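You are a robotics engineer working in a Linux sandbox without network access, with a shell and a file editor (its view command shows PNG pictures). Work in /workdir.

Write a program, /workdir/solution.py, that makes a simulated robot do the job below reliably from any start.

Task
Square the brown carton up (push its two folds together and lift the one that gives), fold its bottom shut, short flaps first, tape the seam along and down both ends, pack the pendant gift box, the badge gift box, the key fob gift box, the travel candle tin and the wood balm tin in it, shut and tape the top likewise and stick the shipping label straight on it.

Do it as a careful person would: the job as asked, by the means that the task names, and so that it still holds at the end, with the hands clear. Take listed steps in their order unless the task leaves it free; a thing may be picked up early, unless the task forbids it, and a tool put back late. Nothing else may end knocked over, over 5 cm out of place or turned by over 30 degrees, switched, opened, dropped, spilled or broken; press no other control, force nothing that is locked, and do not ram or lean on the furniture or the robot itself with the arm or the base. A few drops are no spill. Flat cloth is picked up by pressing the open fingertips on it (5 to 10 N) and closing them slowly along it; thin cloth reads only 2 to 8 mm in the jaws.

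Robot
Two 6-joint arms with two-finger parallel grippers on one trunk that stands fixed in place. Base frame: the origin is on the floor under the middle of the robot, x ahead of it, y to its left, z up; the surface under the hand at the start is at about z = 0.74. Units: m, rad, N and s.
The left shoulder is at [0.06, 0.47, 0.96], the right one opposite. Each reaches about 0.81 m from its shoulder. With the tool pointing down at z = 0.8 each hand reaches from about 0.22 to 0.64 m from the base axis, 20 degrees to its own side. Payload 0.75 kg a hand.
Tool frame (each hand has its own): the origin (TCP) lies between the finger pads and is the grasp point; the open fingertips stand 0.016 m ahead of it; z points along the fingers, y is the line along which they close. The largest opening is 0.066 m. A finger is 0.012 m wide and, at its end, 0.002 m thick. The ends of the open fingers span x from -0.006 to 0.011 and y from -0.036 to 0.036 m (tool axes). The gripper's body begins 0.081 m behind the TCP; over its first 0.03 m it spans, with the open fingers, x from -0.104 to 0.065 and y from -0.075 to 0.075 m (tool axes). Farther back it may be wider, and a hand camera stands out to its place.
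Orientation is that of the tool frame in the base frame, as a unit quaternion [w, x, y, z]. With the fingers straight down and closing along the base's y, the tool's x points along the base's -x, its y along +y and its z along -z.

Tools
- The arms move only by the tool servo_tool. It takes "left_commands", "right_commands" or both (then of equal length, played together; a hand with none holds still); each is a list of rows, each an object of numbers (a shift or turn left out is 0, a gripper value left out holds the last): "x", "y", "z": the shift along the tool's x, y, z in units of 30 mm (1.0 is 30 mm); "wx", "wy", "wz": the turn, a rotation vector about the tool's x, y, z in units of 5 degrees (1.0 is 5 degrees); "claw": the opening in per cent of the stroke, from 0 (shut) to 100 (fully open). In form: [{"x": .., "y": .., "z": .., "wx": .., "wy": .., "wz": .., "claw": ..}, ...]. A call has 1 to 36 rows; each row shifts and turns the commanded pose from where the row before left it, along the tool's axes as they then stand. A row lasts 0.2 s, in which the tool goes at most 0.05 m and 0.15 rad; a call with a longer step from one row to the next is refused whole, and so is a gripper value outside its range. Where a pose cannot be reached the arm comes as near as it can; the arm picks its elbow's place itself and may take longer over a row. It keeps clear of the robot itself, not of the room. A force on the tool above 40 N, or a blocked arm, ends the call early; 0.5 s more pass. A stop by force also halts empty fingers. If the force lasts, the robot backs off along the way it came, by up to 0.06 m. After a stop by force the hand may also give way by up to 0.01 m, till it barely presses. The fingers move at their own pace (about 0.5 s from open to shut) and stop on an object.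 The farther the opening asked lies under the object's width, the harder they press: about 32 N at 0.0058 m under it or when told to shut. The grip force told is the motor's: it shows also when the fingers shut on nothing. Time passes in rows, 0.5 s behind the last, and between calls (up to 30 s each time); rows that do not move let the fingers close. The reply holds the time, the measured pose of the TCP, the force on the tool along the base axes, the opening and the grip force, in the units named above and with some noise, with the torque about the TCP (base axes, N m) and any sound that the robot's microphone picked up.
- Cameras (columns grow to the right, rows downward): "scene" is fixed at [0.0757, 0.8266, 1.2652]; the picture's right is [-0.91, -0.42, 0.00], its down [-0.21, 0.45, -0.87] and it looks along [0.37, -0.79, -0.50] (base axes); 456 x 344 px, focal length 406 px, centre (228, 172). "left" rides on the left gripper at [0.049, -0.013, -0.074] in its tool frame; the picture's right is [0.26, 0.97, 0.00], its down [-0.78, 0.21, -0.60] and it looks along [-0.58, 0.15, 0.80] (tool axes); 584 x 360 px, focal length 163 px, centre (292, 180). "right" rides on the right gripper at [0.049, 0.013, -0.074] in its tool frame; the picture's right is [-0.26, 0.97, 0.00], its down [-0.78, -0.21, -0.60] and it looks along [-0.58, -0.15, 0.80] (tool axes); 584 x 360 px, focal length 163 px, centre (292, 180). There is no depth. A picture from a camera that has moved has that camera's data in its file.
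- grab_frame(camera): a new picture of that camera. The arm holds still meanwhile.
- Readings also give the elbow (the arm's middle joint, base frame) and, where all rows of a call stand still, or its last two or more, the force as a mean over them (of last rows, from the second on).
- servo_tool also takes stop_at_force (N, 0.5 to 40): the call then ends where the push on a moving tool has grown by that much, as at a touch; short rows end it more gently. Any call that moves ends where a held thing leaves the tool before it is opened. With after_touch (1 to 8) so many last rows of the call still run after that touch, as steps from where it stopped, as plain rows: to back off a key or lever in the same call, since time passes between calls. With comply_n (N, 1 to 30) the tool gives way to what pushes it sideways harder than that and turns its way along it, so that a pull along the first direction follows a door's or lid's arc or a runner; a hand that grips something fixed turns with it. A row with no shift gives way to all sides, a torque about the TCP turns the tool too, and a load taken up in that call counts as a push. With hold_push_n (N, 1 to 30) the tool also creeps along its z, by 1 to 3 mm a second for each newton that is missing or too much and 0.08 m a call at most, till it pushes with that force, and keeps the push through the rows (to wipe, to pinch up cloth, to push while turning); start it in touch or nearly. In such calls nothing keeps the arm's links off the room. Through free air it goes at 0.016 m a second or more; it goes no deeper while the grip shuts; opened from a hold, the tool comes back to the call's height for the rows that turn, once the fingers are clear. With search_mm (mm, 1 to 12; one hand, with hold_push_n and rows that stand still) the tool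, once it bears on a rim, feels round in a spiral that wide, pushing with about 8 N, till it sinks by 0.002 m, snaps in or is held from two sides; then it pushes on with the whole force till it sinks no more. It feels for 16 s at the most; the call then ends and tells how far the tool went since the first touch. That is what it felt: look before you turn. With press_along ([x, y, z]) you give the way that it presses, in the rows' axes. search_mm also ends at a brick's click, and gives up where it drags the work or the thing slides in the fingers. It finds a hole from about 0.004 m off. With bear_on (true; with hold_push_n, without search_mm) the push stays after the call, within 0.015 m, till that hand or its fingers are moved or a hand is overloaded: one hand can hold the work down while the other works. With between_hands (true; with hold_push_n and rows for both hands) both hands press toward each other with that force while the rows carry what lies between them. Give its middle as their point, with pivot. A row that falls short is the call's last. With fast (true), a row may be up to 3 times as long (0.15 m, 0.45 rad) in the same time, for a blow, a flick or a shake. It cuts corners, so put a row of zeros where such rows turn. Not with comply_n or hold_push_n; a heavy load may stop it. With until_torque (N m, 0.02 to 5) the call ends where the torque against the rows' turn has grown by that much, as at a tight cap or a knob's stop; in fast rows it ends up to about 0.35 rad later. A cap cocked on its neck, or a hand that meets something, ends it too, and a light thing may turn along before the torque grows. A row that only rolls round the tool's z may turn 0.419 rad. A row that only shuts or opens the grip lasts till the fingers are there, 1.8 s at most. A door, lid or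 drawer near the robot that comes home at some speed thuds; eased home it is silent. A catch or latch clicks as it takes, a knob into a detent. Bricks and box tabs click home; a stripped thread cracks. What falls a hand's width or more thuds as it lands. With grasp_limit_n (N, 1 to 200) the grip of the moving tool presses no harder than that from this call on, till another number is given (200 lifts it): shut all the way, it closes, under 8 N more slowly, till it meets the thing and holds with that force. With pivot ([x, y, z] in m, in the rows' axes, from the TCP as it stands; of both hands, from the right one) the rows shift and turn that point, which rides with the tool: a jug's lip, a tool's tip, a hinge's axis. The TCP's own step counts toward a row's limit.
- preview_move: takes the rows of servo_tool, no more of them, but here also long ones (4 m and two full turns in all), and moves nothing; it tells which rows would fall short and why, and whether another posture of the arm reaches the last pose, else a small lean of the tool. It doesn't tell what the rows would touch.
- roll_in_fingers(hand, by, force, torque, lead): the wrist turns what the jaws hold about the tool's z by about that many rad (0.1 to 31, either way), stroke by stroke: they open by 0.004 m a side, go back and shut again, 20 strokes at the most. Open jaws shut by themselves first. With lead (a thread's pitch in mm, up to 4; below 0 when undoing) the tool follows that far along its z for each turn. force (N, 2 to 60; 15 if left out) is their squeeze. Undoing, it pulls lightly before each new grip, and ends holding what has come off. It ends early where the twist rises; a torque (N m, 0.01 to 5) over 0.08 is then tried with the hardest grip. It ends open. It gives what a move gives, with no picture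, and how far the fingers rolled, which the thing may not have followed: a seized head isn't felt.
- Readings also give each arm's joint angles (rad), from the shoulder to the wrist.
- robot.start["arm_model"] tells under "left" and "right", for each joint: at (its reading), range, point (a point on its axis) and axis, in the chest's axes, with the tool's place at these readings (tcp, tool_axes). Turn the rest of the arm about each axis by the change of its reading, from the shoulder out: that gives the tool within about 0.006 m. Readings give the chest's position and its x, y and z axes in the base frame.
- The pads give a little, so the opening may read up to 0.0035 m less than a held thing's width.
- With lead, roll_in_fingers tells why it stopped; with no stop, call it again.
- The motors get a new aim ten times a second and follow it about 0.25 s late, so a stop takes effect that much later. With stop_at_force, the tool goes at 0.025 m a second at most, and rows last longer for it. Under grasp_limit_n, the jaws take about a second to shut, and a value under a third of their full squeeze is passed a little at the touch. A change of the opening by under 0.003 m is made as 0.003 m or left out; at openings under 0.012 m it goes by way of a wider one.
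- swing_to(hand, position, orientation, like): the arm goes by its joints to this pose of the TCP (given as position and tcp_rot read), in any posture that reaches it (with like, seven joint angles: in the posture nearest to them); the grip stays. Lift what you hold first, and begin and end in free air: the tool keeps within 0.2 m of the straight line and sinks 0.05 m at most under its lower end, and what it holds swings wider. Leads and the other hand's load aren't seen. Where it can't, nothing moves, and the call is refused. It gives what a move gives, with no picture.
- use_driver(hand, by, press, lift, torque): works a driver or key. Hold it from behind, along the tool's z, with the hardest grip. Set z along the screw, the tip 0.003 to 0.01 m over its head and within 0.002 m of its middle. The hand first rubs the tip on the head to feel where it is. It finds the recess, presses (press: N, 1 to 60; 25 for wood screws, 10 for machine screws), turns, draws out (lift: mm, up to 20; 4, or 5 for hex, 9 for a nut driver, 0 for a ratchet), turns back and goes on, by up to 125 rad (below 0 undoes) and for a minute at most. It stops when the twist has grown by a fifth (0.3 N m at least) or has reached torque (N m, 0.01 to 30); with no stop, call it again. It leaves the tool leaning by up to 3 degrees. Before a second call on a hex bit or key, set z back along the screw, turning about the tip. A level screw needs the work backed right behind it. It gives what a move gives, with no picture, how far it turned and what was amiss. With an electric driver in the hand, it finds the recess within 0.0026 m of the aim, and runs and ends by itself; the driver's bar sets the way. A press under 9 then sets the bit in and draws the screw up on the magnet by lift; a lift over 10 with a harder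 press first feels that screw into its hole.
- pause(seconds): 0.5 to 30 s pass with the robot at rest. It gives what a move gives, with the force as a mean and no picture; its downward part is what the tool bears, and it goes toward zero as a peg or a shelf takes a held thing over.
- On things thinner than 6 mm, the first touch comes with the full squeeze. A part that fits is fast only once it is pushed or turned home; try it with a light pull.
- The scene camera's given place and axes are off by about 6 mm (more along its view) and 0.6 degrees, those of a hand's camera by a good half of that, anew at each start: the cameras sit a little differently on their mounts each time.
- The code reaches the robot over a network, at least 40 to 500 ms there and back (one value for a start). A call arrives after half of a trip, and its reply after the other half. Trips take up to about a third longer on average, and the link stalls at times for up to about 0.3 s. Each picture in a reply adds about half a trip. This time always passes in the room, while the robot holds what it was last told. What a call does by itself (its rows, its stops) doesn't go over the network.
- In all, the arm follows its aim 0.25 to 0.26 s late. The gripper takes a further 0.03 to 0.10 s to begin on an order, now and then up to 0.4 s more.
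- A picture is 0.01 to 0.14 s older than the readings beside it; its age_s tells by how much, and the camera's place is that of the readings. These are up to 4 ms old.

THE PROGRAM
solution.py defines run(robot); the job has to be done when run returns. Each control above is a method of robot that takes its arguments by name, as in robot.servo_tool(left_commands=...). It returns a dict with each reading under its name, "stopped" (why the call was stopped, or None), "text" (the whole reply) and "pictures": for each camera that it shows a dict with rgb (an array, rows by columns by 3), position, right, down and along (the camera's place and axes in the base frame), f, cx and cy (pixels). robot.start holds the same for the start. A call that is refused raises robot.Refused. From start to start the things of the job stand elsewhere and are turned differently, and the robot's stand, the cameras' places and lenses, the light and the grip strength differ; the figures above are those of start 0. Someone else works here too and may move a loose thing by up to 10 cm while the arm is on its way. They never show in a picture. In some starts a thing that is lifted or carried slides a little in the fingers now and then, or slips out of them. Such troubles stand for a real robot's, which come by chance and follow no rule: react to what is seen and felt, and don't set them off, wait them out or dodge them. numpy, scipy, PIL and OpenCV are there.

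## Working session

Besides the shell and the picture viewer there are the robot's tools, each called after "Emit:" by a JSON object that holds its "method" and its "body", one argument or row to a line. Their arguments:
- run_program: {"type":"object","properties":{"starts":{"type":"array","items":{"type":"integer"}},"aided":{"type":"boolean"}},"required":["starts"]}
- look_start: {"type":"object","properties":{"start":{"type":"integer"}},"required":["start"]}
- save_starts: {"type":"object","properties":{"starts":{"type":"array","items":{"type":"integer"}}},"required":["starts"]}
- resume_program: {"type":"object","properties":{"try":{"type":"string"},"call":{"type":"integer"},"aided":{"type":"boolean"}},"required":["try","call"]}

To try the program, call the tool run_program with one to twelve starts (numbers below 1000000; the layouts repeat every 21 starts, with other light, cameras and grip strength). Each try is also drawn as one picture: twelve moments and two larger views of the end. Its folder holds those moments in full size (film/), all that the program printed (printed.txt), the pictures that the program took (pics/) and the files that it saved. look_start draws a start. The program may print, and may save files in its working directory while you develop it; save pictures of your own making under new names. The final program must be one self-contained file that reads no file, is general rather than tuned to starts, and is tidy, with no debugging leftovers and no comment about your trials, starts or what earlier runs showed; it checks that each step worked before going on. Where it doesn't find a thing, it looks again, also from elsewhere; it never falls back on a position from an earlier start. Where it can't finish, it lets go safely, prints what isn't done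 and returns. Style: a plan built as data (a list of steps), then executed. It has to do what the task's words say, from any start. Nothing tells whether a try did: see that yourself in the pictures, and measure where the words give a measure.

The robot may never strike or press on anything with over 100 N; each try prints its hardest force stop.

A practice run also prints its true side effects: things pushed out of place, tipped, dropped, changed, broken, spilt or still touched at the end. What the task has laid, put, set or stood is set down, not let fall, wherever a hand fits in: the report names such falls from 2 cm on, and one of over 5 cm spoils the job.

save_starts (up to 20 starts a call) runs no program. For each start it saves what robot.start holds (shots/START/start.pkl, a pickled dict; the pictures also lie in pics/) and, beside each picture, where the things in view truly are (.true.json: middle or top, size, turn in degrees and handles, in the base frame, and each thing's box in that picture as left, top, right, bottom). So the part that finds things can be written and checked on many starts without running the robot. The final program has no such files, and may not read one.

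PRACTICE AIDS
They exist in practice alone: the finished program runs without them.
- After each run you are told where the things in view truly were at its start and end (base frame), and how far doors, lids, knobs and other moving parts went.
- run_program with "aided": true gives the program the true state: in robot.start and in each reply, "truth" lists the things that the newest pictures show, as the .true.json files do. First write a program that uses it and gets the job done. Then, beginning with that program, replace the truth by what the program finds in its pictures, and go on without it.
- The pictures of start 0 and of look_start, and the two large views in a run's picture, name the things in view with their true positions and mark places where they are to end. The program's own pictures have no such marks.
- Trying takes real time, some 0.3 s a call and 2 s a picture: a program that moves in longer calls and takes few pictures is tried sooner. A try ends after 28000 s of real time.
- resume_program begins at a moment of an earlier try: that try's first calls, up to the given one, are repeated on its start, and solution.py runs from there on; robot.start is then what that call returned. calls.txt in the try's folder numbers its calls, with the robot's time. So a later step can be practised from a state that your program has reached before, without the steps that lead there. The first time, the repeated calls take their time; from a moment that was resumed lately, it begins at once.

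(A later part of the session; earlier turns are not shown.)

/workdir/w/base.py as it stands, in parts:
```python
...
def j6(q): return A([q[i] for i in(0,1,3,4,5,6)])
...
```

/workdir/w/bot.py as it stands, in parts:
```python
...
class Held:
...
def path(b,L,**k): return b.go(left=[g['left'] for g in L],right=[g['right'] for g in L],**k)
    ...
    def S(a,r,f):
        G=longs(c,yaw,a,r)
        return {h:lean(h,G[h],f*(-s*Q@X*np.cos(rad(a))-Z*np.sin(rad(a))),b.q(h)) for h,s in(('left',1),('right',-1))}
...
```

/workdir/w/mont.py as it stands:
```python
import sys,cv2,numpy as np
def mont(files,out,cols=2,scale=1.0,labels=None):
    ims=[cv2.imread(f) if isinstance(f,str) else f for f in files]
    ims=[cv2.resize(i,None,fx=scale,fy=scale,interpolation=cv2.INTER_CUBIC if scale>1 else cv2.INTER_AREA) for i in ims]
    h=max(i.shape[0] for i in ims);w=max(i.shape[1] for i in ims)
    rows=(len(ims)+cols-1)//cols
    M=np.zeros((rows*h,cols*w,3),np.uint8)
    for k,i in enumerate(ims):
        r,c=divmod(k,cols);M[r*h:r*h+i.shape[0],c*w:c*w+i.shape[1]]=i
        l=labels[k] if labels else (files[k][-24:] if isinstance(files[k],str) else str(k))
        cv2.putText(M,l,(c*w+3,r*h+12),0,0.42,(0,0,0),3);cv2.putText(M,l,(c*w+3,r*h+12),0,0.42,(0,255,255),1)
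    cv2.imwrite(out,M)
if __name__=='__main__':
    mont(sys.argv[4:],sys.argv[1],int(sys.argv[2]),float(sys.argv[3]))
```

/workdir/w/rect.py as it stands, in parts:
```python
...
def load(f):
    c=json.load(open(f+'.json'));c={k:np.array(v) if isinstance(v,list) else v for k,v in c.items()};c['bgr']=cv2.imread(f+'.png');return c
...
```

```bash
cd /workdir; cat w/bot.py
```

```text
HANDS=('left','right')
class Ear:
    def __init__(s,r): s.r=r;s.Refused=r.Refused;s.n=0
    def __getattr__(s,k):
        def f(**a):
            o=getattr(s.r,k)(**a);s.n+=1
            for l in o['text'].splitlines():
                if l.startswith('heard'): print('  ',s.n,k[:4],l)
            return o
        return f
class Bot:
    def __init__(s,robot):
        s.r=Ear(robot);s.last=robot.start
        s.cmd={h:s.pose(h) for h in HANDS};s.n=0
    def pose(s,h): return A(s.last[h+'_position']),q2R(s.last[h+'_tcp_rot'])
    def q(s,h): return j6(s.last[h+'_joint angles'])
    def F(s,h): return A(s.last[h+'_wrist_force'])
    def gap(s,h): return s.last[h+'_finger_gap']
    def play(s,paths,claw={},quiet=False,**k):
        """paths: hand -> list of (p,R), equal length"""
        rows={};
        for h,P in paths.items():
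            p0,R0=s.cmd[h];rr=[];q=s.q(h)
            for i,(p,R) in enumerate(P):
                Q,d=ik(h,p,R);q=min(Q,key=lambda a:np.abs(a-q).sum())
                if d>0.598 or margin(q)<0.0: print('  !!',h,'row',i,'reach %.3f'%d,np.round(q,2))
                d=R0.T@(p-p0)/0.03;w=deg(rv(R0.T@R))/5
                rr.append(dict(zip(('x','y','z','wx','wy','wz'),map(float,(*d,*w)))));p0,R0=p,R
            if h in claw: rr[0]['claw']=float(claw[h])
            rows[h]=rr
        n=len(rr)
        for i in range(0,n,36):
            s.last=s.r.servo_tool(**{h+'_commands':r[i:i+36] for h,r in rows.items()},**k);s.n+=1
            if s.last['stopped']: break
            for l in s.last['text'].splitlines():
                if 'short' in l or 'reach' in l or 'meet' in l: print('  TEXT',l)
        for h,P in paths.items():
            with open('log.pkl','ab') as f: pickle.dump((s.n,h,P[-1],{k:v for k,v in s.last.items() if k.startswith(h) or k=='stopped'}),f)
            s.cmd[h]=s.pose(h) if s.last['stopped'] else P[-1]
            p,R=P[-1];q,Q=s.pose(h)
            if not quiet: print(s.n,h[0],'goal',np.round(p,3),'err',np.round((q-p)*1000,1),np.round(deg(rv(Q@R.T)),1),'F',s.F(h),'gap',s.gap(h),s.last['stopped'] or '','t',s.last['clock'])
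        return s.last
    def go(s,left=None,right=None,step=0.03,ang=0.12,claw={},**k):
        G={h:([g] if isinstance(g,tuple) else g) for h,g in(('left',left),('right',right)) if g is not None}
        paths={h:[] for h in G};cur={h:s.cmd[h] for h in G}
        for j in range(len(next(iter(G.values())))):
            tg={h:(A(G[h][j][0]),cur[h][1] if G[h][j][1] is None else G[h][j][1]) for h in G}
            n=max(1,*[int(np.ceil(max(np.linalg.norm(tg[h][0]-cur[h][0])/step,np.linalg.norm(rv(cur[h][1].T@tg[h][1]))/ang)-1e-6)) for h in G])
            for h in G:
                (p0,R0),(p,R)=cur[h],tg[h];w=rv(R0.T@R)
                paths[h]+=[(p0+(p-p0)*i/n,R0@Rv(w*i/n)) for i in range(1,n+1)];cur[h]=tg[h]
        return s.play(paths,claw,**k)
    def mv(s,h,p,R=None,claw=None,**k): return s.go(**{h:(p,R)},claw={} if claw is None else {h:claw},**k)
    def grip(s,h,c,**k): return s.play({h:[s.cmd[h]]},{h:c},**k)
    def swing(s,h,p,R,br=None):
        Q,d=ik(h,p,R);q0=s.q(h)
        Q=[q for q in Q if margin(q)>0] or Q
        q=min(Q,key=lambda a:np.abs(a-q0).sum()) if br is None else ik(h,p,R)[0][br]
        s.last=s.r.swing_to(hand=h,position=[float(v) for v in p],orientation=R2q(R),like=[float(v) for v in(q[0],q[1],0,*q[2:])]);s.n+=1
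        s.cmd[h]=(A(p),R);q_,Q=s.pose(h)
        print(s.n,h[0],'swing',np.round(p,3),'reach %.3f'%d,'err',np.round((q_-p)*1000,1),np.round(deg(rv(Q@R.T)),1),np.round(q,2),s.last['stopped'] or '','t',s.last['clock'])
    def pic(s,c):
        r=s.r.grab_frame(camera=c);s.n+=1;s.truth=r.get('truth');return r['pictures'][c] if r['pictures'] else None
    def tell(s,*keys):
        for t in s.truth or []:
            if any(k in t['name'] for k in keys): print('     ',t['name'].replace('brown carton','c'),t.get('centre'),*[f'{k} {t[k]}' for k in('yaw','tilt','now') if k in t])
np.set_printoptions(suppress=True,linewidth=200)
TIP=0.016;TABLE=0.74
def tip(p,R,y=0.0,x=0.0): return (A(p)-R@A(x,y,TIP),R)
def show(b,cams=('scene',),keys=('wall','flap')):
    T={}
    for c in cams:
        b.pic(c);T.update({t['name']:t for t in b.truth or []})
    b.T=T;o=[]
    for n,t in T.items():
        if n=='brown carton': o.insert(0,f"C {t['centre']} yaw {t['yaw']} tilt {t['tilt']}")
        elif 'now' in t: o.append(''.join(w[:2] for w in n.split()[2:4])+' %g'%t['now'])
        elif 'gun' in n and 'gun' in keys: o.append(f"gun {t['centre']} yaw {t['yaw']} tilt {t['tilt']} h {t.get('handles')}")
        elif 'tape' in n and 'gun' not in n: o.append(str(t))
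    print('   >>',b.n,'; '.join(o))

def wall(b):
    T=b.T
    for n in('left','right'):
        if f'brown carton {n} wall' in T: return T[f'brown carton {n} wall']['now']
    return 180-T.get('brown carton back wall',{'now':180})['now']
def fix(b,n=2,tol=.0012,**G):
    """bring the read position onto the goal"""
    for i in range(n):
        E={h:g[0]-b.pose(h)[0] for h,g in G.items()}
        if max(np.abs(e).max() for e in E.values())<tol: break
        b.go(**{h:(b.cmd[h][0]+E[h],b.cmd[h][1]) for h in G},quiet=True)
    print('  fix',{h:np.round((b.pose(h)[0]-g[0])*1000,1) for h,g in G.items()})
def by(b,quiet=False,step=.005,**D):
    k={a:D.pop(a) for a in list(D) if a not in HANDS}
    return b.go(**{h:(b.cmd[h][0]+A(d),b.cmd[h][1]) for h,d in D.items()},step=step,quiet=quiet,**k)
KJ=A(75,250,220,75,150,13)
def lean(h,g,f,q0,at=TIP):
    p,R=g;q=min(ik(h,p,R)[0],key=lambda a:abs(a-q0).sum());J=jac(h,q)
    d=J@((J.T@np.r_[f,np.cross(R[:,2]*at,f)])/KJ)
    return (p+d[:3],Rv(d[3:])@R)
def touch(b,h,d,force=3.0):
    by(b,**{h:d},step=.002,stop_at_force=force,quiet=True)
    p,R=b.pose(h);print('  touch',h,b.last['stopped'],np.round(p,4),b.F(h));return p,R
def flat_pose(b):
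    T=b.T
    if 'brown carton' in T: t=T['brown carton'];return A(t['centre'])*A(1,1,0),Rz(t['yaw']+90)
    t=T['brown carton back wall'];a=A(t['axis']);Q=Rz(deg(np.arctan2(-a[1],-a[0])));return A(t['centre'])*A(1,1,0)+Q@A(0,.15,0),Q
def camat(h,pos,z,x):
    R=toolx(z,x);return (A(pos)-R@A(.049,.013 if h=='right' else -.013,-.074),R)
def tipat(b,h): p,R=b.pose(h);return p+R[:,2]*TIP
def plant(b,h,p,R,top=.752,low=.715,step=.006,lag=.011):
    """lower the tip until it no longer follows"""
    z=top;prev=None
    while z>low:
        b.go(**{h:tip(A(p[0],p[1],z),R)},quiet=True,step=.01);t=tipat(b,h)[2]
        if prev is not None and prev-t<step*.4 and t-z>.006: break
        prev=t;z-=step
    print('  plant',h,'%.4f'%t,'cmd %.3f'%z,b.F(h));return t
def pt(b,h,y=0.,x=0.): p,R=b.pose(h);return p+R@A(x,y,TIP)
ROLLER=A(.230,-.041,0)
def gunR(u,w): u=unit(u);w=unit(w-u*(w@u));return np.column_stack([u,np.cross(w,u),w])
G2T=np.diag([-1.,1,-1])
def guntool(roller,G,ug=.035,wg=-.008):
    """TCP pose for the roller's middle at `roller` with gun axes G"""
    return (A(roller)+G@(A(ug,0,wg)-ROLLER),G@G2T)
def extra(b,*skip):
    known=('gift box',' tin','label feeder','carton')
    for n,t in b.T.items():
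        if not any(k in n for k in known): print('      ',{k:v for k,v in t.items() if k not in('box','foot_top_z')})
def gun(b,c='right'):
    b.pic(c);t=[t for t in b.truth if 'gun' in t['name']]
    if t: t=t[0];print('   gun',b.n,t['centre'],'yaw',t['yaw'],'tilt',t['tilt'],'h',t['handles'][0],'tcp',np.round(b.pose('right')[0],3),'gap',b.gap('right'),b.last['right_grip_force'],'F',b.F('right'),b.last['right_ft_torque'],b.last['stopped'] or '');return t
def gunpose(t,hint):
    """gun axes and handle middle from the truth, given rough axes"""
    from scipy.optimize import least_squares
    c,h=A(t['centre']),A(t['handles'][0])
    def res(w):
        G=Rv(w)@hint
        return np.r_[(G@A(.0938,.0169,0)-(c-h))*1000,deg(np.arccos(np.clip(G[2,2],-1,1)))-t['tilt'],w*2]
    G=Rv(least_squares(res,np.zeros(3)).x)@hint
    return h,G
def lookat(h,cam,target,x):
    """tool pose whose camera stands at cam and has target in its free view"""
    R=toolx(A(target)-A(cam),x);return (A(cam)-R@A(.049,.013 if h=='right' else -.013,-.074),R)
def gunG(d,t):
    u=-Z*np.cos(rad(t))-d*np.sin(rad(t));v=-d*np.cos(rad(t))+Z*np.sin(rad(t));return np.column_stack([u,v,np.cross(u,v)])
class Held:
    """the gun's pose in the right tool frame"""
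    def __init__(s,b,hint):
        s.b=b;s.Gt=hint;s.update()
    def update(s,c='right',keep=False):
        b=s.b;b.pic(c);T=[t for t in b.truth if 'gun' in t['name']]
        if not T: print('   no gun seen');return
        p,R=b.pose('right');h,G=gunpose(T[0],R@s.Gt);r=h+G@ROLLER
        Gt=R.T@G;rt=R.T@(r-p)
        print('   G',b.n,'roller',np.round(r,3),'u',np.round(G[:,0],2),'w',np.round(G[:,2],2),'in hand',np.round(rt*1000),'gap',b.gap('right'),'F',b.F('right'),b.last['right_ft_torque'],b.last['stopped'] or '')
        if not keep: s.Gt,s.rt=Gt,rt
        s.r=r;s.G=G;s.now=rt
    def at(s,r,G): R=G@s.Gt.T;return (A(r)-R@s.rt,R)
def pickgun(b,ug=.045):
    G=Rz(5);H=A(.357,-.308,.769);R=G@G2T;p=H+G@A(ug,0,-.008)
    b.go(right=(p+Z*.1,R),claw={'right':70},quiet=True)
    b.go(right=(p+Z*.03,R),quiet=True);fix(b,right=(p+Z*.03,R))
    by(b,right=[0,0,-.03],quiet=True)
    b.grip('right',0,quiet=True)
    c=b.cmd['right'][0];N=H+G@A(.24,0,-.029);arm=c-N
    b.go(right=[(N+Rv(G[:,1]*rad(x))@arm+Z*.008,R) for x in np.arange(3,40,3)],quiet=True)
    by(b,right=[0,0,.08],step=.015,quiet=True)
    return Held(b,G2T@Ry(30))
RL=lambda t: Rx(-t)@DOWN
RR=lambda t: Rx(t)@DOWN
def opening(b,C=A(.425,.105,0),Q=np.eye(3),top=66):
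    L=lambda y,z,t=32: tip(C+Q@A(0,.11+y,z),Q@RL(t))
    R=lambda y,z,t=20: tip(C+Q@A(0,-.26+y,z),Q@RR(t),y=-0.033)
    tl=lambda: pt(b,'left');tr=lambda: pt(b,'right',-.033)
    b.go(left=L(.012,.86),right=R(-.015,.86),claw={'left':0},quiet=True)
    b.go(left=L(.012,.76),right=R(-.015,.76),quiet=True)
    b.go(left=L(.012,.724),right=R(-.015,.728),quiet=True,step=.005)
    zl,zr=tl()[2],tr()[2];print(zl,zr,b.F('left'),b.F('right'))
    b.go(left=L(.012,zl-.005),right=R(-.015,.77),quiet=True)
    b.go(right=R(-.01,zr+.009),quiet=True)
    fix(b,right=R(-.008,zr+.009),n=3,tol=.0005)
    by(b,right=Q@A(0,.024,0),quiet=True)
    c=dict(b.cmd)
    arc=lambda th: A(0,.15*(1-np.cos(rad(th))),.15*(np.sin(rad(th))-np.sin(rad(2))))
    def to(S,up=.014):
        P=[]
        for th,F in S:
            d=arc(th);u=Q@unit(A(0,.37,0)-d);g=(c['right'][0]+Q@d+Z*(up if th>2 else 0),c['right'][1])
            P.append((lean('left',c['left'],-u*F*.6*A(1,1,0),b.q('left')),lean('right',g,u*F,b.q('right'))))
        b.go(left=[p[0] for p in P],right=[p[1] for p in P],step=.008,quiet=True)
        print(th,F,'R',np.round((tr()-C-Q@(A(0,-.26,zr)+arc(th)))*1000),b.F('right'),'L',np.round((tl()-C-Q@A(0,.11,zl))*1000),b.F('left'),b.last['stopped'])
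        show(b,('scene',),())
    to([(2,8),(7,10),(7,22)])
    to([(12,16),(20,8),(30,4)])
    to([(t,2) for t in range(36,top+1,6)])
    to([(t,-1) for t in range(top,top-29,-7)],0)
    return zl,zr
def probe(b,h,*G):
    p0,R0=b.cmd[h];rr=[]
    for p,R in G:
        d=R0.T@(p-p0)/0.03;w=deg(rv(R0.T@R))/5;rr.append(dict(zip(('x','y','z','wx','wy','wz'),map(float,(*d,*w)))));p0,R0=p,R
    r=b.r.preview_move(**{h+'_commands':rr});print('PREVIEW',np.round(p,2),r['text'][:420])
PARTS={'':(0,-.076,0),'back wall':(0,.076,0),'left wall':(.11,0,0),'right wall':(-.11,0,0)}
for e,s in(('bottom',-1),('top',1)):
    PARTS.update({f'front {e} flap':(0,-.076,s*.051),f'back {e} flap':(0,.076,s*.051),f'left {e} flap':(.11,0,s*.047),f'right {e} flap':(-.11,0,s*.047)})
def cpose(b,cams=('scene',),say=True):
    """middle and axes (length, width, bottom to top) of the squared carton"""
    T={}
    for c in cams:
        b.pic(c);T.update({t['name']:t for t in b.truth or []})
    b.T=T;P=[];Q=[];o=[]
    for n,t in T.items():
        k=n[13:]
        if n.startswith('brown carton') and k in PARTS:
            P.append(PARTS[k]);Q.append(t['pivot'] if 'flap' in k else t['centre'])
            if 'flap' in k and abs(t['now'])>1: o.append(''.join(w[0] for w in k.split()[:2])+' %g'%t['now'])
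    P,Q=A(P),A(Q);M=Rot.align_vectors(Q-Q.mean(0),P-P.mean(0))[0].as_matrix();c=Q.mean(0)-M@P.mean(0)
    if say: print('   >>',b.n,'c',np.round(c,3),'l',np.round(M[:,0],2),'h',np.round(M[:,2],2),'wall',wall(b),' '.join(o))
    for n,t in T.items():
        if 'tape' in n and 'gun' not in n: print('      ',t)
    return c,M
def ends(c,M,ov,phi=0,tilt=0,up=0.,cam=None):
    """both hands on the end walls; cam is the way the cameras lie in the carton's axes"""
    G={}
    for h,s in(('left',1),('right',-1)):
        R=toolx(-s*M[:,0],M@cam)@Ry(tilt);G[h]=tip(c+M@A(s*(.112-ov),0,up),R)
    return G
def path(b,L,**k): return b.go(left=[g['left'] for g in L],right=[g['right'] for g in L],**k)
def st(b): print('  ',b.n,*[f"{h[0]} err {np.round((b.pose(h)[0]-b.cmd[h][0])*1000)} {np.round(deg(rv(b.pose(h)[1]@b.cmd[h][1].T)))} F {b.F(h)}" for h in HANDS],b.last['stopped'] or '')
M0=np.column_stack([Y,Z,X])
def ends(c,M,ov,tilt=0,w=0.,up=0.,cam=-Z):
    G={}
    for h,s in(('left',1),('right',-1)):
        R=toolx(-s*M[:,0],M@cam)@Ry(tilt);G[h]=tip(c+M@A(s*(.112-ov),w,up),R)
    return G
def shorts(c,M,a,r,t,off=.004):
    G={};rim=c[2]+.047
    for h,s in(('left',1),('right',-1)):
        l=M[:,0]*s;p=c*A(1,1,0)+Z*rim+l*(.11-r*np.sin(rad(a))+off*np.cos(rad(a)))+Z*(r*np.cos(rad(a))+off*np.sin(rad(a)))
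        G[h]=tip(p,Rv(np.cross(Z,l)*rad(t))@Rz(deg(np.arctan2(-M[0,0],M[1,0])))@DOWN)
    return G
def longs(c,M,a,r,t=42,dy=.02,off=.006):
    G={};rim=c[2]+.051;l=M[:,0];f=np.cross(l,Z)
    for h,s in(('left',1),('right',-1)):
        o=-f*s;p=c*A(1,1,0)+Z*rim+l*s*dy+o*(.076-r*np.sin(rad(a))+off*np.cos(rad(a)))+Z*(r*np.cos(rad(a))+off*.5*np.sin(rad(a)))
        G[h]=tip(p,Rv(np.cross(Z,l*s)*rad(t))@Rz(deg(np.arctan2(-M[0,0],M[1,0])))@DOWN)
    return G

def crease(c,M,d,z,t=8):
    """tip middle d inside the end wall, z above the rim"""
    G={};rim=c[2]+.047
    for h,s in(('left',1),('right',-1)):
        l=M[:,0]*s;p=c*A(1,1,0)+Z*(rim+z)+l*(.11-d)
        G[h]=tip(p,Rv(np.cross(Z,l)*rad(t))@Rz(deg(np.arctan2(-M[0,0],M[1,0])))@DOWN)
    return G
def jpath(h,q0,g,br=0,n=None):
    q1=ik(h,*g)[0][br];P=[fk(h,q0+(q1-q0)*t) for t in np.linspace(0,1,41)]
    m=max(max(np.linalg.norm(a[0]-c[0])/.04,np.linalg.norm(rv(a[1].T@c[1]))/.13) for a,c in zip(P,P[1:]))
    n=n or int(np.ceil(m*40))+1
    return [fk(h,q0+(q1-q0)*i/n) for i in range(1,n+1)]
def jmove(b,claw={},**G):
    Q={h:min(ik(h,*b.cmd[h])[0],key=lambda a:abs(a-b.q(h)).sum()) for h in G}
    n=max(len(jpath(h,Q[h],g)) for h,g in G.items())
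    return b.play({h:jpath(h,Q[h],g,n=n) for h,g in G.items()},claw,quiet=True)
def upside(yaw): return Rz(yaw)@Ry(90)@M0
def aim(z,near=DOWN):
    """the tool along z, turned the least from `near`"""
    z=unit(z);a=np.cross(near[:,2],z);s=np.linalg.norm(a)
    return near if s<1e-9 else Rv(a/s*np.arctan2(s,near[:,2]@z))@near
def tilted(az,t,near=DOWN): return aim(-(Rz(az)@X*np.sin(rad(t))+Z*np.cos(rad(t))),near)
def longs(c,yaw,a,r,off=.006,dl=0):
    G={};rim=c[2]+.051;Q=Rz(yaw)
    for h,s in(('left',1),('right',-1)):
        o=Q@X*s;p=c*A(1,1,0)+Z*rim+o*(.076-r*np.sin(rad(a))+off*np.cos(rad(a)))+Z*(r*np.cos(rad(a))+off*.5*np.sin(rad(a)))+Q@Y*dl
        G[h]=tip(p,tilted(85,50,Q@DOWN) if s>0 else tilted(yaw+210,42,Q@DOWN))
    return G
GT=np.diag([1.,-1,-1])
def pickgun(b,H=A(.357,-.308,.769),yaw=5,ug=.045):
    G=Rz(yaw);R=G@GT;p=H+G@A(ug,0,-.008)
    jmove(b,right=(p+Z*.12,R),claw={'right':70})
    b.go(right=(p+Z*.03,R),quiet=True);fix(b,right=(p+Z*.03,R))
    by(b,right=[0,0,-.03],quiet=True);fix(b,right=(p,R),n=1)
    b.grip('right',0,quiet=True)
    c=b.cmd['right'][0];N=H+G@A(.23,-.045,-.029);P=[]
    for t in np.linspace(0,1,11)[1:]:
        T=G@Ry(22*t)@Rx(55*t)@G.T;P.append((N+T@(c-N)+Z*.008*t,T@R))
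    b.go(right=P,quiet=True)
    T2=G@Ry(40)@Rx(90)@G.T
    b.go(right=(N+T2@(c-N)+Z*.07,T2@R),quiet=True)
    return Held(b,GT)
def jseq(b,h,*Q,**k):
    q0=min(ik(h,*b.cmd[h])[0],key=lambda a:abs(a-b.q(h)).sum());P=[]
    for q1 in Q:
        S=[fk(h,q0+(q1-q0)*t) for t in np.linspace(0,1,41)]
        n=int(np.ceil(40*max(max(np.linalg.norm(a[0]-c[0])/.03,np.linalg.norm(rv(a[1].T@c[1]))/.1) for a,c in zip(S,S[1:]))))
        P+=[fk(h,q0+(q1-q0)*i/n) for i in range(1,n+1)];q0=q1
    b.play({h:P},quiet=True,**k);print('  jseq',np.round(b.q(h)-q0,2))
def pickgun(b,H=A(.357,-.308,.769),yaw=5,ug=.045):
    G=Rz(yaw);R=G@GT;p=H+G@A(ug,0,-.008)
    jmove(b,right=(p+Z*.12,R),claw={'right':70})
    b.go(right=(p+Z*.03,R),quiet=True);fix(b,right=(p+Z*.03,R))
    by(b,right=[0,0,-.03],quiet=True);fix(b,right=(p,R),n=1)
    b.grip('right',0,quiet=True,grasp_limit_n=200)
    c=b.cmd['right'][0];N=H+G@A(.23,-.045,-.029);P=[]
    for t in np.linspace(0,1,13)[1:]:
        T=G@Ry(42*t)@Rx(18*t*t)@G.T;P.append((N+T@(c-N)+Z*(.004+.012*t),T@R))
    b.go(right=P,quiet=True)
    h=Held(b,GT)
    by(b,right=[-.06,0,.06],step=.015,quiet=True)
    jseq(b,'right',A(0.05,.3,1.5,1.3,1.5,-2.2),A(.25,.05,1.85,.9,.3,-1.1),A(.3,.05,1.85,.5,-.4,-.5))
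    h.update();return h
def pickgun(b,H=A(.357,-.308,.769),yaw=5,ug=.045):
    G=Rz(yaw);R=G@GT;p=H+G@A(ug,0,-.008)
    jmove(b,right=(p+Z*.12,R),claw={'right':70})
    b.go(right=(p+Z*.03,R),quiet=True);fix(b,right=(p+Z*.03,R))
    by(b,right=[0,0,-.03],quiet=True);fix(b,right=(p,R),n=1)
    b.grip('right',0,quiet=True,grasp_limit_n=200)
    c=b.cmd['right'][0];N=H+G@A(.23,-.045,-.029);P=[]
    for t in np.linspace(0,1,13)[1:]:
        T=G@Ry(45*t)@Rx(28*t*t)@G.T;P.append((N+T@(c-N)+Z*(.004+.012*t),T@R))
    b.go(right=P,quiet=True)
    h=Held(b,GT)
    jseq(b,'right',A(0.05,.45,1.3,1.25,1.7,-2.3));h.update()
    jseq(b,'right',A(.25,-.1,1.8,.9,.25,-1.0));h.update()
    b.swing('right',*fk('right',A(.25,-.1,1.9,.7,-.35,-.8)),br=1)
    h.update();return h
def foldlongs(b,c,yaw):
    Q=Rz(yaw)
    def S(a,r,f):
        G=longs(c,yaw,a,r)
        return {h:lean(h,G[h],f*(-s*Q@X*np.cos(rad(a))-Z*np.sin(rad(a))),b.q(h)) for h,s in(('left',1),('right',-1))}
    path(b,[S(*s) for s in((-8,.068,0),(5,.068,5),(15,.068,9),(25,.068,9),(35,.066,7))],quiet=True,step=.01);cpose(b)
    path(b,[S(*s) for s in((50,.062,5),(65,.06,4),(80,.058,4),(90,.056,5))],quiet=True,step=.01);st(b);cpose(b)
    path(b,[S(*s) for s in((90,.056,12),)],quiet=True,step=.01);st(b);cpose(b)
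    path(b,[S(*s) for s in((80,.058,0),(60,.062,0),(40,.07,0),(30,.1,0))],quiet=True,step=.015);return cpose(b)
def holdpose(c,yaw,s,z,t=20):
    l=Rz(yaw)@Y;return tip(c+l*s+Z*(.053+z),toolx(-(l*np.sin(rad(t))+Z*np.cos(rad(t))),l))
def cross(b,Q):
    for qa,qb in Q:
        jseq(b,'right',A(qa))
        try: b.swing('right',*fk('right',A(qb)),br=1)
        except b.r.Refused as e: print('refused',qa,qb,e);continue
        print('   q',np.round(b.q('right'),2))
        if b.q('right')[4]<0: return True
    return False
class Seam:
    def __init__(s,b,h,c,M):
        s.b,s.h=b,h;s.set(c,M)
    def set(s,c,M):
        s.d=unit(M[:,0]*A(1,1,0));s.o=c+Z*.053;s.n=np.cross(Z,s.d)
    def pose(s,a,z,t,y=0): return s.h.at(s.o+s.d*a+Z*z+s.n*y,gunG(s.d,t))
    def where(s,keep=False,say=True):
        import io,contextlib
        with contextlib.redirect_stdout(io.StringIO()): s.h.update(keep=keep)
        e=s.h.r-s.o;G=s.h.G
        s.tau=deg(np.arctan2(-G[:,0]@s.d,-G[2,0]))
        if say: print('   roller',s.b.n,'s %.1f y %.1f z %.1f'%(e@s.d*1e3,e@s.n*1e3,e[2]*1e3),'tau %.0f lean %.0f yaw %.0f'%(deg(np.arctan2(-G[:,0]@s.d,-G[2,0])),deg(np.arcsin(G[2,2])),deg(np.arcsin(G[:,2]@s.d))),'hand',np.round(s.h.now*1e3),'F',np.round(A([s.d,s.n,Z])@s.b.F('right'),1),s.b.last['stopped'] or '',[t for t in s.b.truth if 'tape' in t['name'] and 'gun' not in t['name']] or '')
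        return A(e@s.d,e@s.n,e[2])
    def go(s,*K,**k): s.b.go(right=[s.pose(*a) for a in K],quiet=True,**{'step':.01,'ang':.05,**k})
    def servo(s,a,z,t,n=3):
        """bring the true roller there, in free air"""
        s.go((a,z,t),step=.02,ang=.1);s.where(say=False);s.off=np.zeros(3)
        for i in range(n):
            s.go((a+s.off[0],z+s.off[2],t,s.off[1]));e=s.where(True,False)-A(a,0,z)
            if abs(e).max()<.004: break
            if i<n-1: s.off-=e*.8
        s.where(True)
    def on(s,a,z,t): s.go((a+s.off[0],z+s.off[2],t,s.off[1]));return s.where(True)
def sidehold(c,yaw,s,lat,z,az=70,t=42):
    Q=Rz(yaw);zt=-(Rz(az)@X*np.sin(rad(t))+Z*np.cos(rad(t)))
    return tip(c+Q@A(lat,s,.053+z),toolx(zt,-Q@X))
def brief(S,a,z,t):
    n=S.b.r.n;S.go((a+S.off[0],z+S.off[2],t,S.off[1]));e=S.where(True,False);print('[%.0f %.0f %.0f t%.0f F%.0f]'%(*e*1e3,S.tau,S.d@S.b.F('right')),end=' ')
```

```bash
cd /workdir; cat solution.py | tail -45; cat w/mk.sh w/v.py w/rect.py; python3 - <<'E'
import pickle,numpy as np
m,L=pickle.load(open('runs/048_start14/cal.pkl','rb'))
print(m)
print(len(L))
r=L[0]['r']
print({k:(v if k not in('pictures','truth','text') else '...') for k,v in r.items()})
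print(r['text'])
print({k:(v if k!='rgb' else v.shape) for k,v in list(r['pictures'].values())[0].items()})
for t in r['truth'][:30]: print(t)
E
```

```text
        with contextlib.redirect_stdout(io.StringIO()): s.h.update(keep=keep)
        e=s.h.r-s.o;G=s.h.G
        s.tau=deg(np.arctan2(-G[:,0]@s.d,-G[2,0]))
        if say: print('   roller',s.b.n,'s %.1f y %.1f z %.1f'%(e@s.d*1e3,e@s.n*1e3,e[2]*1e3),'tau %.0f lean %.0f yaw %.0f'%(deg(np.arctan2(-G[:,0]@s.d,-G[2,0])),deg(np.arcsin(G[2,2])),deg(np.arcsin(G[:,2]@s.d))),'hand',np.round(s.h.now*1e3),'F',np.round(A([s.d,s.n,Z])@s.b.F('right'),1),s.b.last['stopped'] or '',[t for t in s.b.truth if 'tape' in t['name'] and 'gun' not in t['name']] or '')
        return A(e@s.d,e@s.n,e[2])
    def go(s,*K,**k): s.b.go(right=[s.pose(*a) for a in K],quiet=True,**{'step':.01,'ang':.05,**k})
    def servo(s,a,z,t,n=3):
        """bring the true roller there, in free air"""
        s.go((a,z,t),step=.02,ang=.1);s.where(say=False);s.off=np.zeros(3)
        for i in range(n):
            s.go((a+s.off[0],z+s.off[2],t,s.off[1]));e=s.where(True,False)-A(a,0,z)
            if abs(e).max()<.004: break
            if i<n-1: s.off-=e*.8
        s.where(True)
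    def on(s,a,z,t): s.go((a+s.off[0],z+s.off[2],t,s.off[1]));return s.where(True)
def sidehold(c,yaw,s,lat,z,az=70,t=42):
    Q=Rz(yaw);zt=-(Rz(az)@X*np.sin(rad(t))+Z*np.cos(rad(t)))
    return tip(c+Q@A(lat,s,.053+z),toolx(zt,-Q@X))
def brief(S,a,z,t):
    n=S.b.r.n;S.go((a+S.off[0],z+S.off[2],t,S.off[1]));e=S.where(True,False);print('[%.0f %.0f %.0f t%.0f F%.0f]'%(*e*1e3,S.tau,S.d@S.b.F('right')),end=' ')
def run(robot):
    b=Bot(robot);rng=np.random.default_rng(1);log=[]
    home={h:b.cmd[h] for h in HANDS}
    park={'left':(A(.33,.42,1.02),DOWN),'right':(A(.33,-.42,1.02),DOWN)}
    jmove(b,claw={'left':100,'right':100},**park)
    for h in HANDS:
        n=0
        while n<26:
            tilt=rng.uniform(0,60);az=rng.uniform(-180,180);roll=rng.uniform(-180,180)
            R=Rv(Rz(az)@X*rad(tilt))@Rz(roll)@DOWN;look=R@A(-.58,.15 if h=='left' else -.15,.8)
            look=unit(look+.25*R[:,0])
            if look[2]>-.6: continue
            cam=A(.425,.03,.74)+rng.normal(0,.03,3)*A(1,1,0)-look*rng.uniform(.22,.33)
            p=cam-R@A(.049,0,-.074)
            if p[2]<.86 or p[0]<.25 or p[0]>.56: continue
            Q,d=ik(h,p,R);q=Q[0]
            if d>.55 or margin(q)<.15 or q[4]<.3: continue
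            P=jpath(h,b.q(h),(p,R))
            if min(a[0][2] for a in P)<.85 or max(a[0][0] for a in P)>.6: continue
            q0=ik(h,*b.cmd[h])[0][0]
            jmove(b,**{h:(p,R)});n+=1
            r=robot.grab_frame(camera=h)
            log.append(dict(h=h,q0=q0,qc=q,r={k:v for k,v in r.items() if k!='text'},last={k:v for k,v in b.last.items() if k.startswith(h)},stopped=b.last['stopped']))
        jmove(b,**{h:park[h]})
    pickle.dump((robot.start['arm_model'],log),open('cal.pkl','wb'))
#!/bin/bash
cd /workdir; cat w/base.py w/bot.py - > solution.py
import sys,glob,cv2,os
sys.path.insert(0,'/workdir/w')
from mont import mont
# usage: v.py run cols scale [filter numbers...]
run=sorted(glob.glob('/workdir/runs/*'))[-1] if sys.argv[1]=='-' else glob.glob(f'/workdir/runs/{int(sys.argv[1]):03d}_*')[0]
fs=[f for f in sorted(glob.glob(run+'/pics/*.png'),key=lambda f:int(os.path.basename(f).split('_')[0])) if not os.path.basename(f).startswith('000')]
sel=sys.argv[4:]
if sel and sel[0] in('left','right','scene'): fs=[f for f in fs if sel[0] in f];sel=sel[1:]
if sel and ':' in sel[0]: fs=eval('fs['+sel[0]+']')
elif sel: fs=[f for f in fs if str(int(os.path.basename(f).split('_')[0])) in sel]
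ims=[cv2.imread(f) for f in fs];ims=[i if 'scene' in f else i[::-1,::-1].copy() for i,f in zip(ims,fs)]
mont(ims,'/workdir/w/a.png',int(sys.argv[2]),float(sys.argv[3]),[os.path.basename(f) for f in fs]);print(run,[os.path.basename(f)[:-4] for f in fs])
import cv2,json,numpy as np
def load(f):
    c=json.load(open(f+'.json'));c={k:np.array(v) if isinstance(v,list) else v for k,v in c.items()};c['bgr']=cv2.imread(f+'.png');return c
def proj(c,P):
    d=np.asarray(P)-c['position'];z=d@c['along'];return np.stack([c['cx']+c['f']*(d@c['right'])/z,c['cy']+c['f']*(d@c['down'])/z],-1)
def top(c,z,x0,x1,y0,y1,res=0.0005,grid=0.02):
    xs=np.arange(x1,x0,-res);ys=np.arange(y1,y0,-res);Yg,Xg=np.meshgrid(ys,xs)
    uv=proj(c,np.stack([Xg,Yg,np.full_like(Xg,z)],-1)).astype(np.float32)-0.5
    im=cv2.remap(c['bgr'],uv[...,0],uv[...,1],cv2.INTER_CUBIC)
    for x in np.arange(np.ceil(x0/grid)*grid,x1,grid):
        r=int((x1-x)/res);im[min(r,im.shape[0]-1),::4]=(255,0,0);cv2.putText(im,'%.2f'%x,(0,r),0,0.35,(0,0,255),1)
    for y in np.arange(np.ceil(y0/grid)*grid,y1,grid):
        r=int((y1-y)/res);im[::4,min(r,im.shape[1]-1)]=(255,0,0);cv2.putText(im,'%.2f'%y,(r-20,10),0,0.3,(0,0,255),1)
    return im
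{'left': {'at': [0.38991, -0.15551, 0.0, 1.97693, -0.0007, 1.33483, 0.38746], 'range': [[-3.05433, 3.05433], [-1.81514, 1.22173], [0.0, 0.0], [0.03491, 3.10669], [-3.05433, 3.05433], [-1.8326, 2.19911], [-3.05433, 3.05433]], 'point': [[0.06, 0.47, -0.0481], [0.06, 0.47, 0.0], [0.06, 0.47, 0.0], [0.0715, 0.4653, 0.3056], [0.2507, 0.3916, 0.256], [0.3403, 0.3548, 0.2312], [0.3388, 0.3555, 0.1264]], 'axis': [[0.0, 0.0, -1.0], [0.3801, 0.9249, 0.0], [0.0, 0.0, 0.0], [0.3801, 0.9249, 0.0], [-0.896, 0.3683, 0.2482], [0.3803, 0.9249, 0.0007], [0.0135, -0.0063, 0.9999]], 'slides': [False, False, False, False, False, False, False], 'tcp': [0.3376, 0.3561, 0.0314], 'tool_axes': [[-0.9999, 0.0018, 0.0127], [0.0019, 1.0, 0.0063], [-0.0127, 0.0063, -0.9999]]}, 'right': {'at': [1.11614, 0.61715, 0.0, 1.02992, 0.00157, 1.51233, 1.10951], 'range': [[-3.05433, 3.05433], [-1.81514, 1.22173], [0.0, 0.0], [0.03491, 3.10669], [-3.05433, 3.05433], [-1.8326, 2.19911], [-3.05433, 3.05433]], 'point': [[0.06, -0.47, -0.048], [0.06, -0.47, 0.0], [0.06, -0.47, 0.0], [0.1576, -0.2704, 0.2102], [0.2451, -0.0912, 0.1949], [0.2889, -0.0016, 0.1873], [0.2879, -0.0032, 0.0826]], 'axis': [[0.0, 0.0, 1.0], [-0.8984, 0.4391, 0.0], [0.0, 0.0, 0.0], [-0.8984, 0.4391, 0.0], [0.4378, 0.8958, -0.0763], [-0.8984, 0.4392, 0.0015], [-0.0092, -0.0155, -0.9998]], 'slides': [False, False, False, False, False, False, False], 'tcp': [0.2871, -0.0047, -0.0124], 'tool_axes': [[-0.9999, -0.0058, 0.0085], [-0.0059, 0.9999, -0.0154], [-0.0084, -0.0155, -0.9998]]}}
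52
{'stopped': None, 'taken': '', 'truth': '...', 'pictures': '...'}Traceback (most recent call last):
  File "<stdin>", line 7, in <module>
KeyError: 'text'
```

View /workdir/start0/pics/000_scene.png

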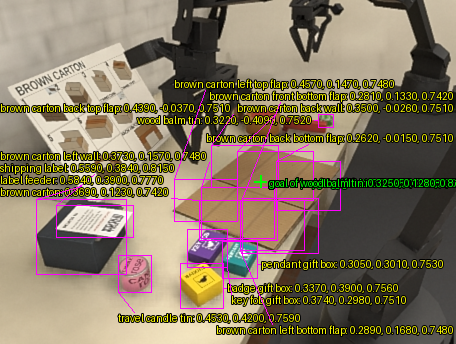

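```bash
cd /workdir; cat > w/c1.py <<'E'
import sys;sys.path.insert(0,'w')
from base import *
np.set_printoptions(suppress=True,linewidth=200,precision=3)
for s in (14,16,7,5):
    m,L=pickle.load(open(f'runs/048_start{s}/cal.pkl','rb'))
    for h in('left','right'):
        E=[];S=[]
        for l in L:
            if l['h']!=h or l['stopped']: continue
            q=j6(l['last'][h+'_joint angles']);E.append(q-l['qc']);S.append(np.sign(l['qc']-l['q0']))
        E=np.array(E)*1000;S=np.array(S)
        print(s,h,len(E))
        for j in range(6):
            p=E[S[:,j]>0,j];n=E[S[:,j]<0,j]
            print('   j',j,'+ %.1f sd %.1f   - %.1f sd %.1f'%(p.mean(),p.std(),n.mean(),n.std()))
r=L[0]['r']
print({k:(v if k!='rgb' else v.shape) for k,v in list(r['pictures'].values())[0].items()})
for t in r['truth'][:30]: print(t)
print(L[0]['last'])
E
python3 w/c1.py
```

```text
14 left 26
   j 0 + -4.7 sd 3.0   - 0.0 sd 0.8
   j 1 + 2.4 sd 5.9   - 25.7 sd 4.0
   j 2 + -11.1 sd 2.8   - 3.8 sd 3.8
   j 3 + -10.2 sd 3.1   - -3.7 sd 3.1
   j 4 + 0.1 sd 3.3   - 5.5 sd 2.5
   j 5 + -2.1 sd 3.6   - 4.2 sd 3.6
14 right 26
   j 0 + -2.0 sd 1.3   - 0.2 sd 1.3
   j 1 + -10.7 sd 3.2   - 15.3 sd 3.8
   j 2 + -5.7 sd 2.3   - 11.1 sd 5.5
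   j 3 + 1.9 sd 3.5   - 7.3 sd 5.1
   j 4 + -5.5 sd 3.8   - 4.8 sd 3.3
   j 5 + -7.2 sd 6.5   - -0.2 sd 3.2
16 left 26
   j 0 + -3.4 sd 3.0   - 0.4 sd 1.0
   j 1 + 2.6 sd 7.7   - 26.0 sd 5.5
   j 2 + -13.2 sd 4.1   - 6.8 sd 6.7
   j 3 + -11.7 sd 3.3   - -4.9 sd 2.3
   j 4 + -1.5 sd 3.5   - 5.9 sd 4.6
   j 5 + -3.4 sd 4.1   - 4.4 sd 3.9
16 right 26
   j 0 + -2.4 sd 2.1   - 0.2 sd 1.8
   j 1 + -11.4 sd 2.9   - 16.6 sd 4.0
   j 2 + -8.4 sd 4.3   - 11.2 sd 5.6
   j 3 + 1.4 sd 3.8   - 9.5 sd 6.6
   j 4 + -3.7 sd 4.5   - 7.4 sd 3.4
   j 5 + -7.6 sd 3.4   - 1.0 sd 4.8
7 left 26
   j 0 + -4.0 sd 3.6   - -0.0 sd 2.3
   j 1 + 1.8 sd 5.3   - 24.2 sd 3.5
   j 2 + -10.4 sd 4.0   - 2.5 sd 4.6
   j 3 + -16.5 sd 3.9   - -8.8 sd 6.4
   j 4 + -0.8 sd 4.5   - 3.7 sd 3.3
   j 5 + 0.6 sd 5.4   - 7.6 sd 5.6
7 right 26
   j 0 + -0.7 sd 1.5   - 0.6 sd 1.9
   j 1 + -11.5 sd 3.4   - 15.1 sd 6.0
   j 2 + -8.3 sd 4.8   - 11.6 sd 5.2
   j 3 + -2.8 sd 4.7   - 4.8 sd 4.3
   j 4 + -3.2 sd 2.9   - 7.5 sd 3.2
   j 5 + -2.2 sd 5.2   - 3.8 sd 4.5
5 left 26
   j 0 + -4.4 sd 2.3   - 0.6 sd 1.8
   j 1 + 2.9 sd 5.3   - 24.3 sd 5.5
   j 2 + -14.2 sd 4.8   - -0.2 sd 4.3
   j 3 + -9.2 sd 3.5   - 0.3 sd 4.9
   j 4 + 1.1 sd 3.8   - 9.3 sd 4.9
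   j 5 + -5.6 sd 4.0   - 3.4 sd 9.0
5 right 26
   j 0 + -2.3 sd 2.4   - -0.0 sd 1.1
   j 1 + -12.2 sd 2.8   - 14.3 sd 5.0
   j 2 + -5.9 sd 3.7   - 13.2 sd 4.0
   j 3 + 2.9 sd 4.0   - 7.1 sd 5.0
   j 4 + -6.2 sd 3.8   - 4.8 sd 3.7
   j 5 + -8.8 sd 4.3   - -0.2 sd 4.4
{'position': array([0.369, 0.117, 0.998]), 'right': array([ 0.996, -0.039,  0.077]), 'down': array([-0.072, -0.868,  0.492]), 'along': array([ 0.048, -0.495, -0.867]), 'f': 162.8, 'cx': 292.0, 'cy': 180.0, 'age_s': 0.048, 'rgb': (360, 584, 3)}
{'name': 'brown carton', 'centre': [0.425, 0.105, 0.742], 'size': [0.22, 0.101, 0.004], 'yaw': -90.0, 'tilt': 0, 'foot_top_z': [0.74, 0.743]}
{'name': 'pendant gift box', 'centre': [0.31, 0.295, 0.753], 'size': [0.06, 0.045, 0.026], 'yaw': -86.0, 'tilt': 0, 'foot_top_z': [0.74, 0.766]}
{'name': 'brown carton inside', 'top': [0.38, 0.105, 0.818], 'size': [0.208, 0.138], 'yaw': -90.0}
{'name': 'badge gift box', 'centre': [0.315, 0.39, 0.756], 'size': [0.052, 0.052, 0.032], 'yaw': -96.0, 'tilt': 0, 'foot_top_z': [0.74, 0.772]}
{'name': 'key fob gift box', 'centre': [0.395, 0.3, 0.751], 'size': [0.075, 0.046, 0.022], 'yaw': -93.0, 'tilt': 0, 'foot_top_z': [0.74, 0.762]}
{'name': 'travel candle tin', 'centre': [0.405, 0.4, 0.759], 'size': [0.052, 0.049, 0.038], 'yaw': -90.0, 'tilt': 0, 'foot_top_z': [0.74, 0.778]}
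{'name': 'wood balm tin', 'centre': [0.435, -0.39, 0.752], 'size': [0.046, 0.044, 0.024], 'yaw': -90.0, 'tilt': 0, 'foot_top_z': [0.74, 0.764]}
{'name': 'shipping label', 'centre': [0.54, 0.34, 0.815], 'size': [0.076, 0.114, 0.0], 'yaw': -90.0, 'tilt': 0, 'foot_top_z': [0.814, 0.816]}
{'name': 'brown carton front bottom flap', 'centre': [0.336, 0.105, 0.742], 'handles': [[0.306, 0.141, 0.742]], 'moves': 'turns', 'axis': [0.0, 1.0, 0.0], 'pivot': [0.374, 0.105, 0.742], 'now': 0.0, 'shut_open': [90.0, 0.0]}
{'name': 'brown carton left bottom flap', 'centre': [0.34, 0.14, 0.748], 'handles': [[0.31, 0.116, 0.749]], 'moves': 'turns', 'axis': [0.0, -1.0, 0.03], 'pivot': [0.378, 0.14, 0.748], 'now': 0.0, 'shut_open': [90.0, 0.0]}
{'name': 'brown carton left wall', 'centre': [0.425, 0.14, 0.748], 'moves': 'turns', 'axis': [-1.0, 0.0, 0.0], 'pivot': [0.425, 0.065, 0.749], 'now': 2.0, 'shut_open': [90.0, 0.0]}
{'name': 'brown carton back bottom flap', 'centre': [0.336, -0.045, 0.751], 'handles': [[0.306, -0.081, 0.751]], 'moves': 'turns', 'axis': [0.0, -1.0, 0.0], 'pivot': [0.374, -0.045, 0.751], 'now': 0.0, 'shut_open': [90.0, 0.0]}
{'name': 'brown carton back wall', 'centre': [0.425, -0.045, 0.751], 'moves': 'turns', 'axis': [-1.0, 0.0, 0.0], 'pivot': [0.425, -0.155, 0.749], 'now': 178.0, 'shut_open': [90.0, 0.0]}
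{'name': 'brown carton left top flap', 'centre': [0.51, 0.14, 0.748], 'handles': [[0.54, 0.14, 0.748]], 'moves': 'turns', 'axis': [0.0, 1.0, -0.03], 'pivot': [0.472, 0.14, 0.748], 'now': 0.0, 'shut_open': [90.0, 0.0]}
{'name': 'brown carton front top flap', 'centre': [0.514, 0.105, 0.742], 'handles': [[0.544, 0.105, 0.742]], 'moves': 'turns', 'axis': [0.0, -1.0, 0.0], 'pivot': [0.476, 0.105, 0.742], 'now': 0.0, 'shut_open': [90.0, 0.0]}
{'name': 'brown carton back top flap', 'centre': [0.514, -0.045, 0.751], 'handles': [[0.544, -0.045, 0.751]], 'moves': 'turns', 'axis': [0.0, 1.0, 0.0], 'pivot': [0.476, -0.045, 0.751], 'now': 0.0, 'shut_open': [90.0, 0.0]}
{'left_position': [0.3726, 0.0762, 0.9178], 'left_tcp_rot': [-0.024, 0.8, 0.595, 0.068], 'left_wrist_force': [-3.9, 4.4, -0.4], 'left_ft_torque': [0.0, 0.01, 0.03], 'left_finger_gap': 0.066, 'left_grip_force': 0.0, 'left_joint angles': [0.953, 0.599, 0.0, 1.171, -0.138, 1.426, -0.887], 'left_elbow': [0.1859, 0.2919, 1.1739], "left joints allow a turn about the tool's z of": [2.094, -3.84]}
```

```bash
cd /workdir; cat w/mont.py; cat > w/c2.py <<'E'
import sys;sys.path.insert(0,'w')
from base import *
from mont import mont
m,L=pickle.load(open(f'runs/048_start{sys.argv[1]}/cal.pkl','rb'))
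ims=[list(l['r']['pictures'].values())[0]['rgb'][...,::-1].copy() for l in L]
mont([ims[i] for i in (0,3,7,12,28,31,35,44,50)],'w/a.png',3,1.0,[str(i) for i in (0,3,7,12,28,31,35,44,50)])
E
python3 w/c2.py 14
```

```text
import sys,cv2,numpy as np
def mont(files,out,cols=2,scale=1.0,labels=None):
    ims=[cv2.imread(f) if isinstance(f,str) else f for f in files]
    ims=[cv2.resize(i,None,fx=scale,fy=scale,interpolation=cv2.INTER_CUBIC if scale>1 else cv2.INTER_AREA) for i in ims]
    h=max(i.shape[0] for i in ims);w=max(i.shape[1] for i in ims)
    rows=(len(ims)+cols-1)//cols
    M=np.zeros((rows*h,cols*w,3),np.uint8)
    for k,i in enumerate(ims):
        r,c=divmod(k,cols);M[r*h:r*h+i.shape[0],c*w:c*w+i.shape[1]]=i
        l=labels[k] if labels else (files[k][-24:] if isinstance(files[k],str) else str(k))
        cv2.putText(M,l,(c*w+3,r*h+12),0,0.42,(0,0,0),3);cv2.putText(M,l,(c*w+3,r*h+12),0,0.42,(0,255,255),1)
    cv2.imwrite(out,M)
if __name__=='__main__':
    mont(sys.argv[4:],sys.argv[1],int(sys.argv[2]),float(sys.argv[3]))
```

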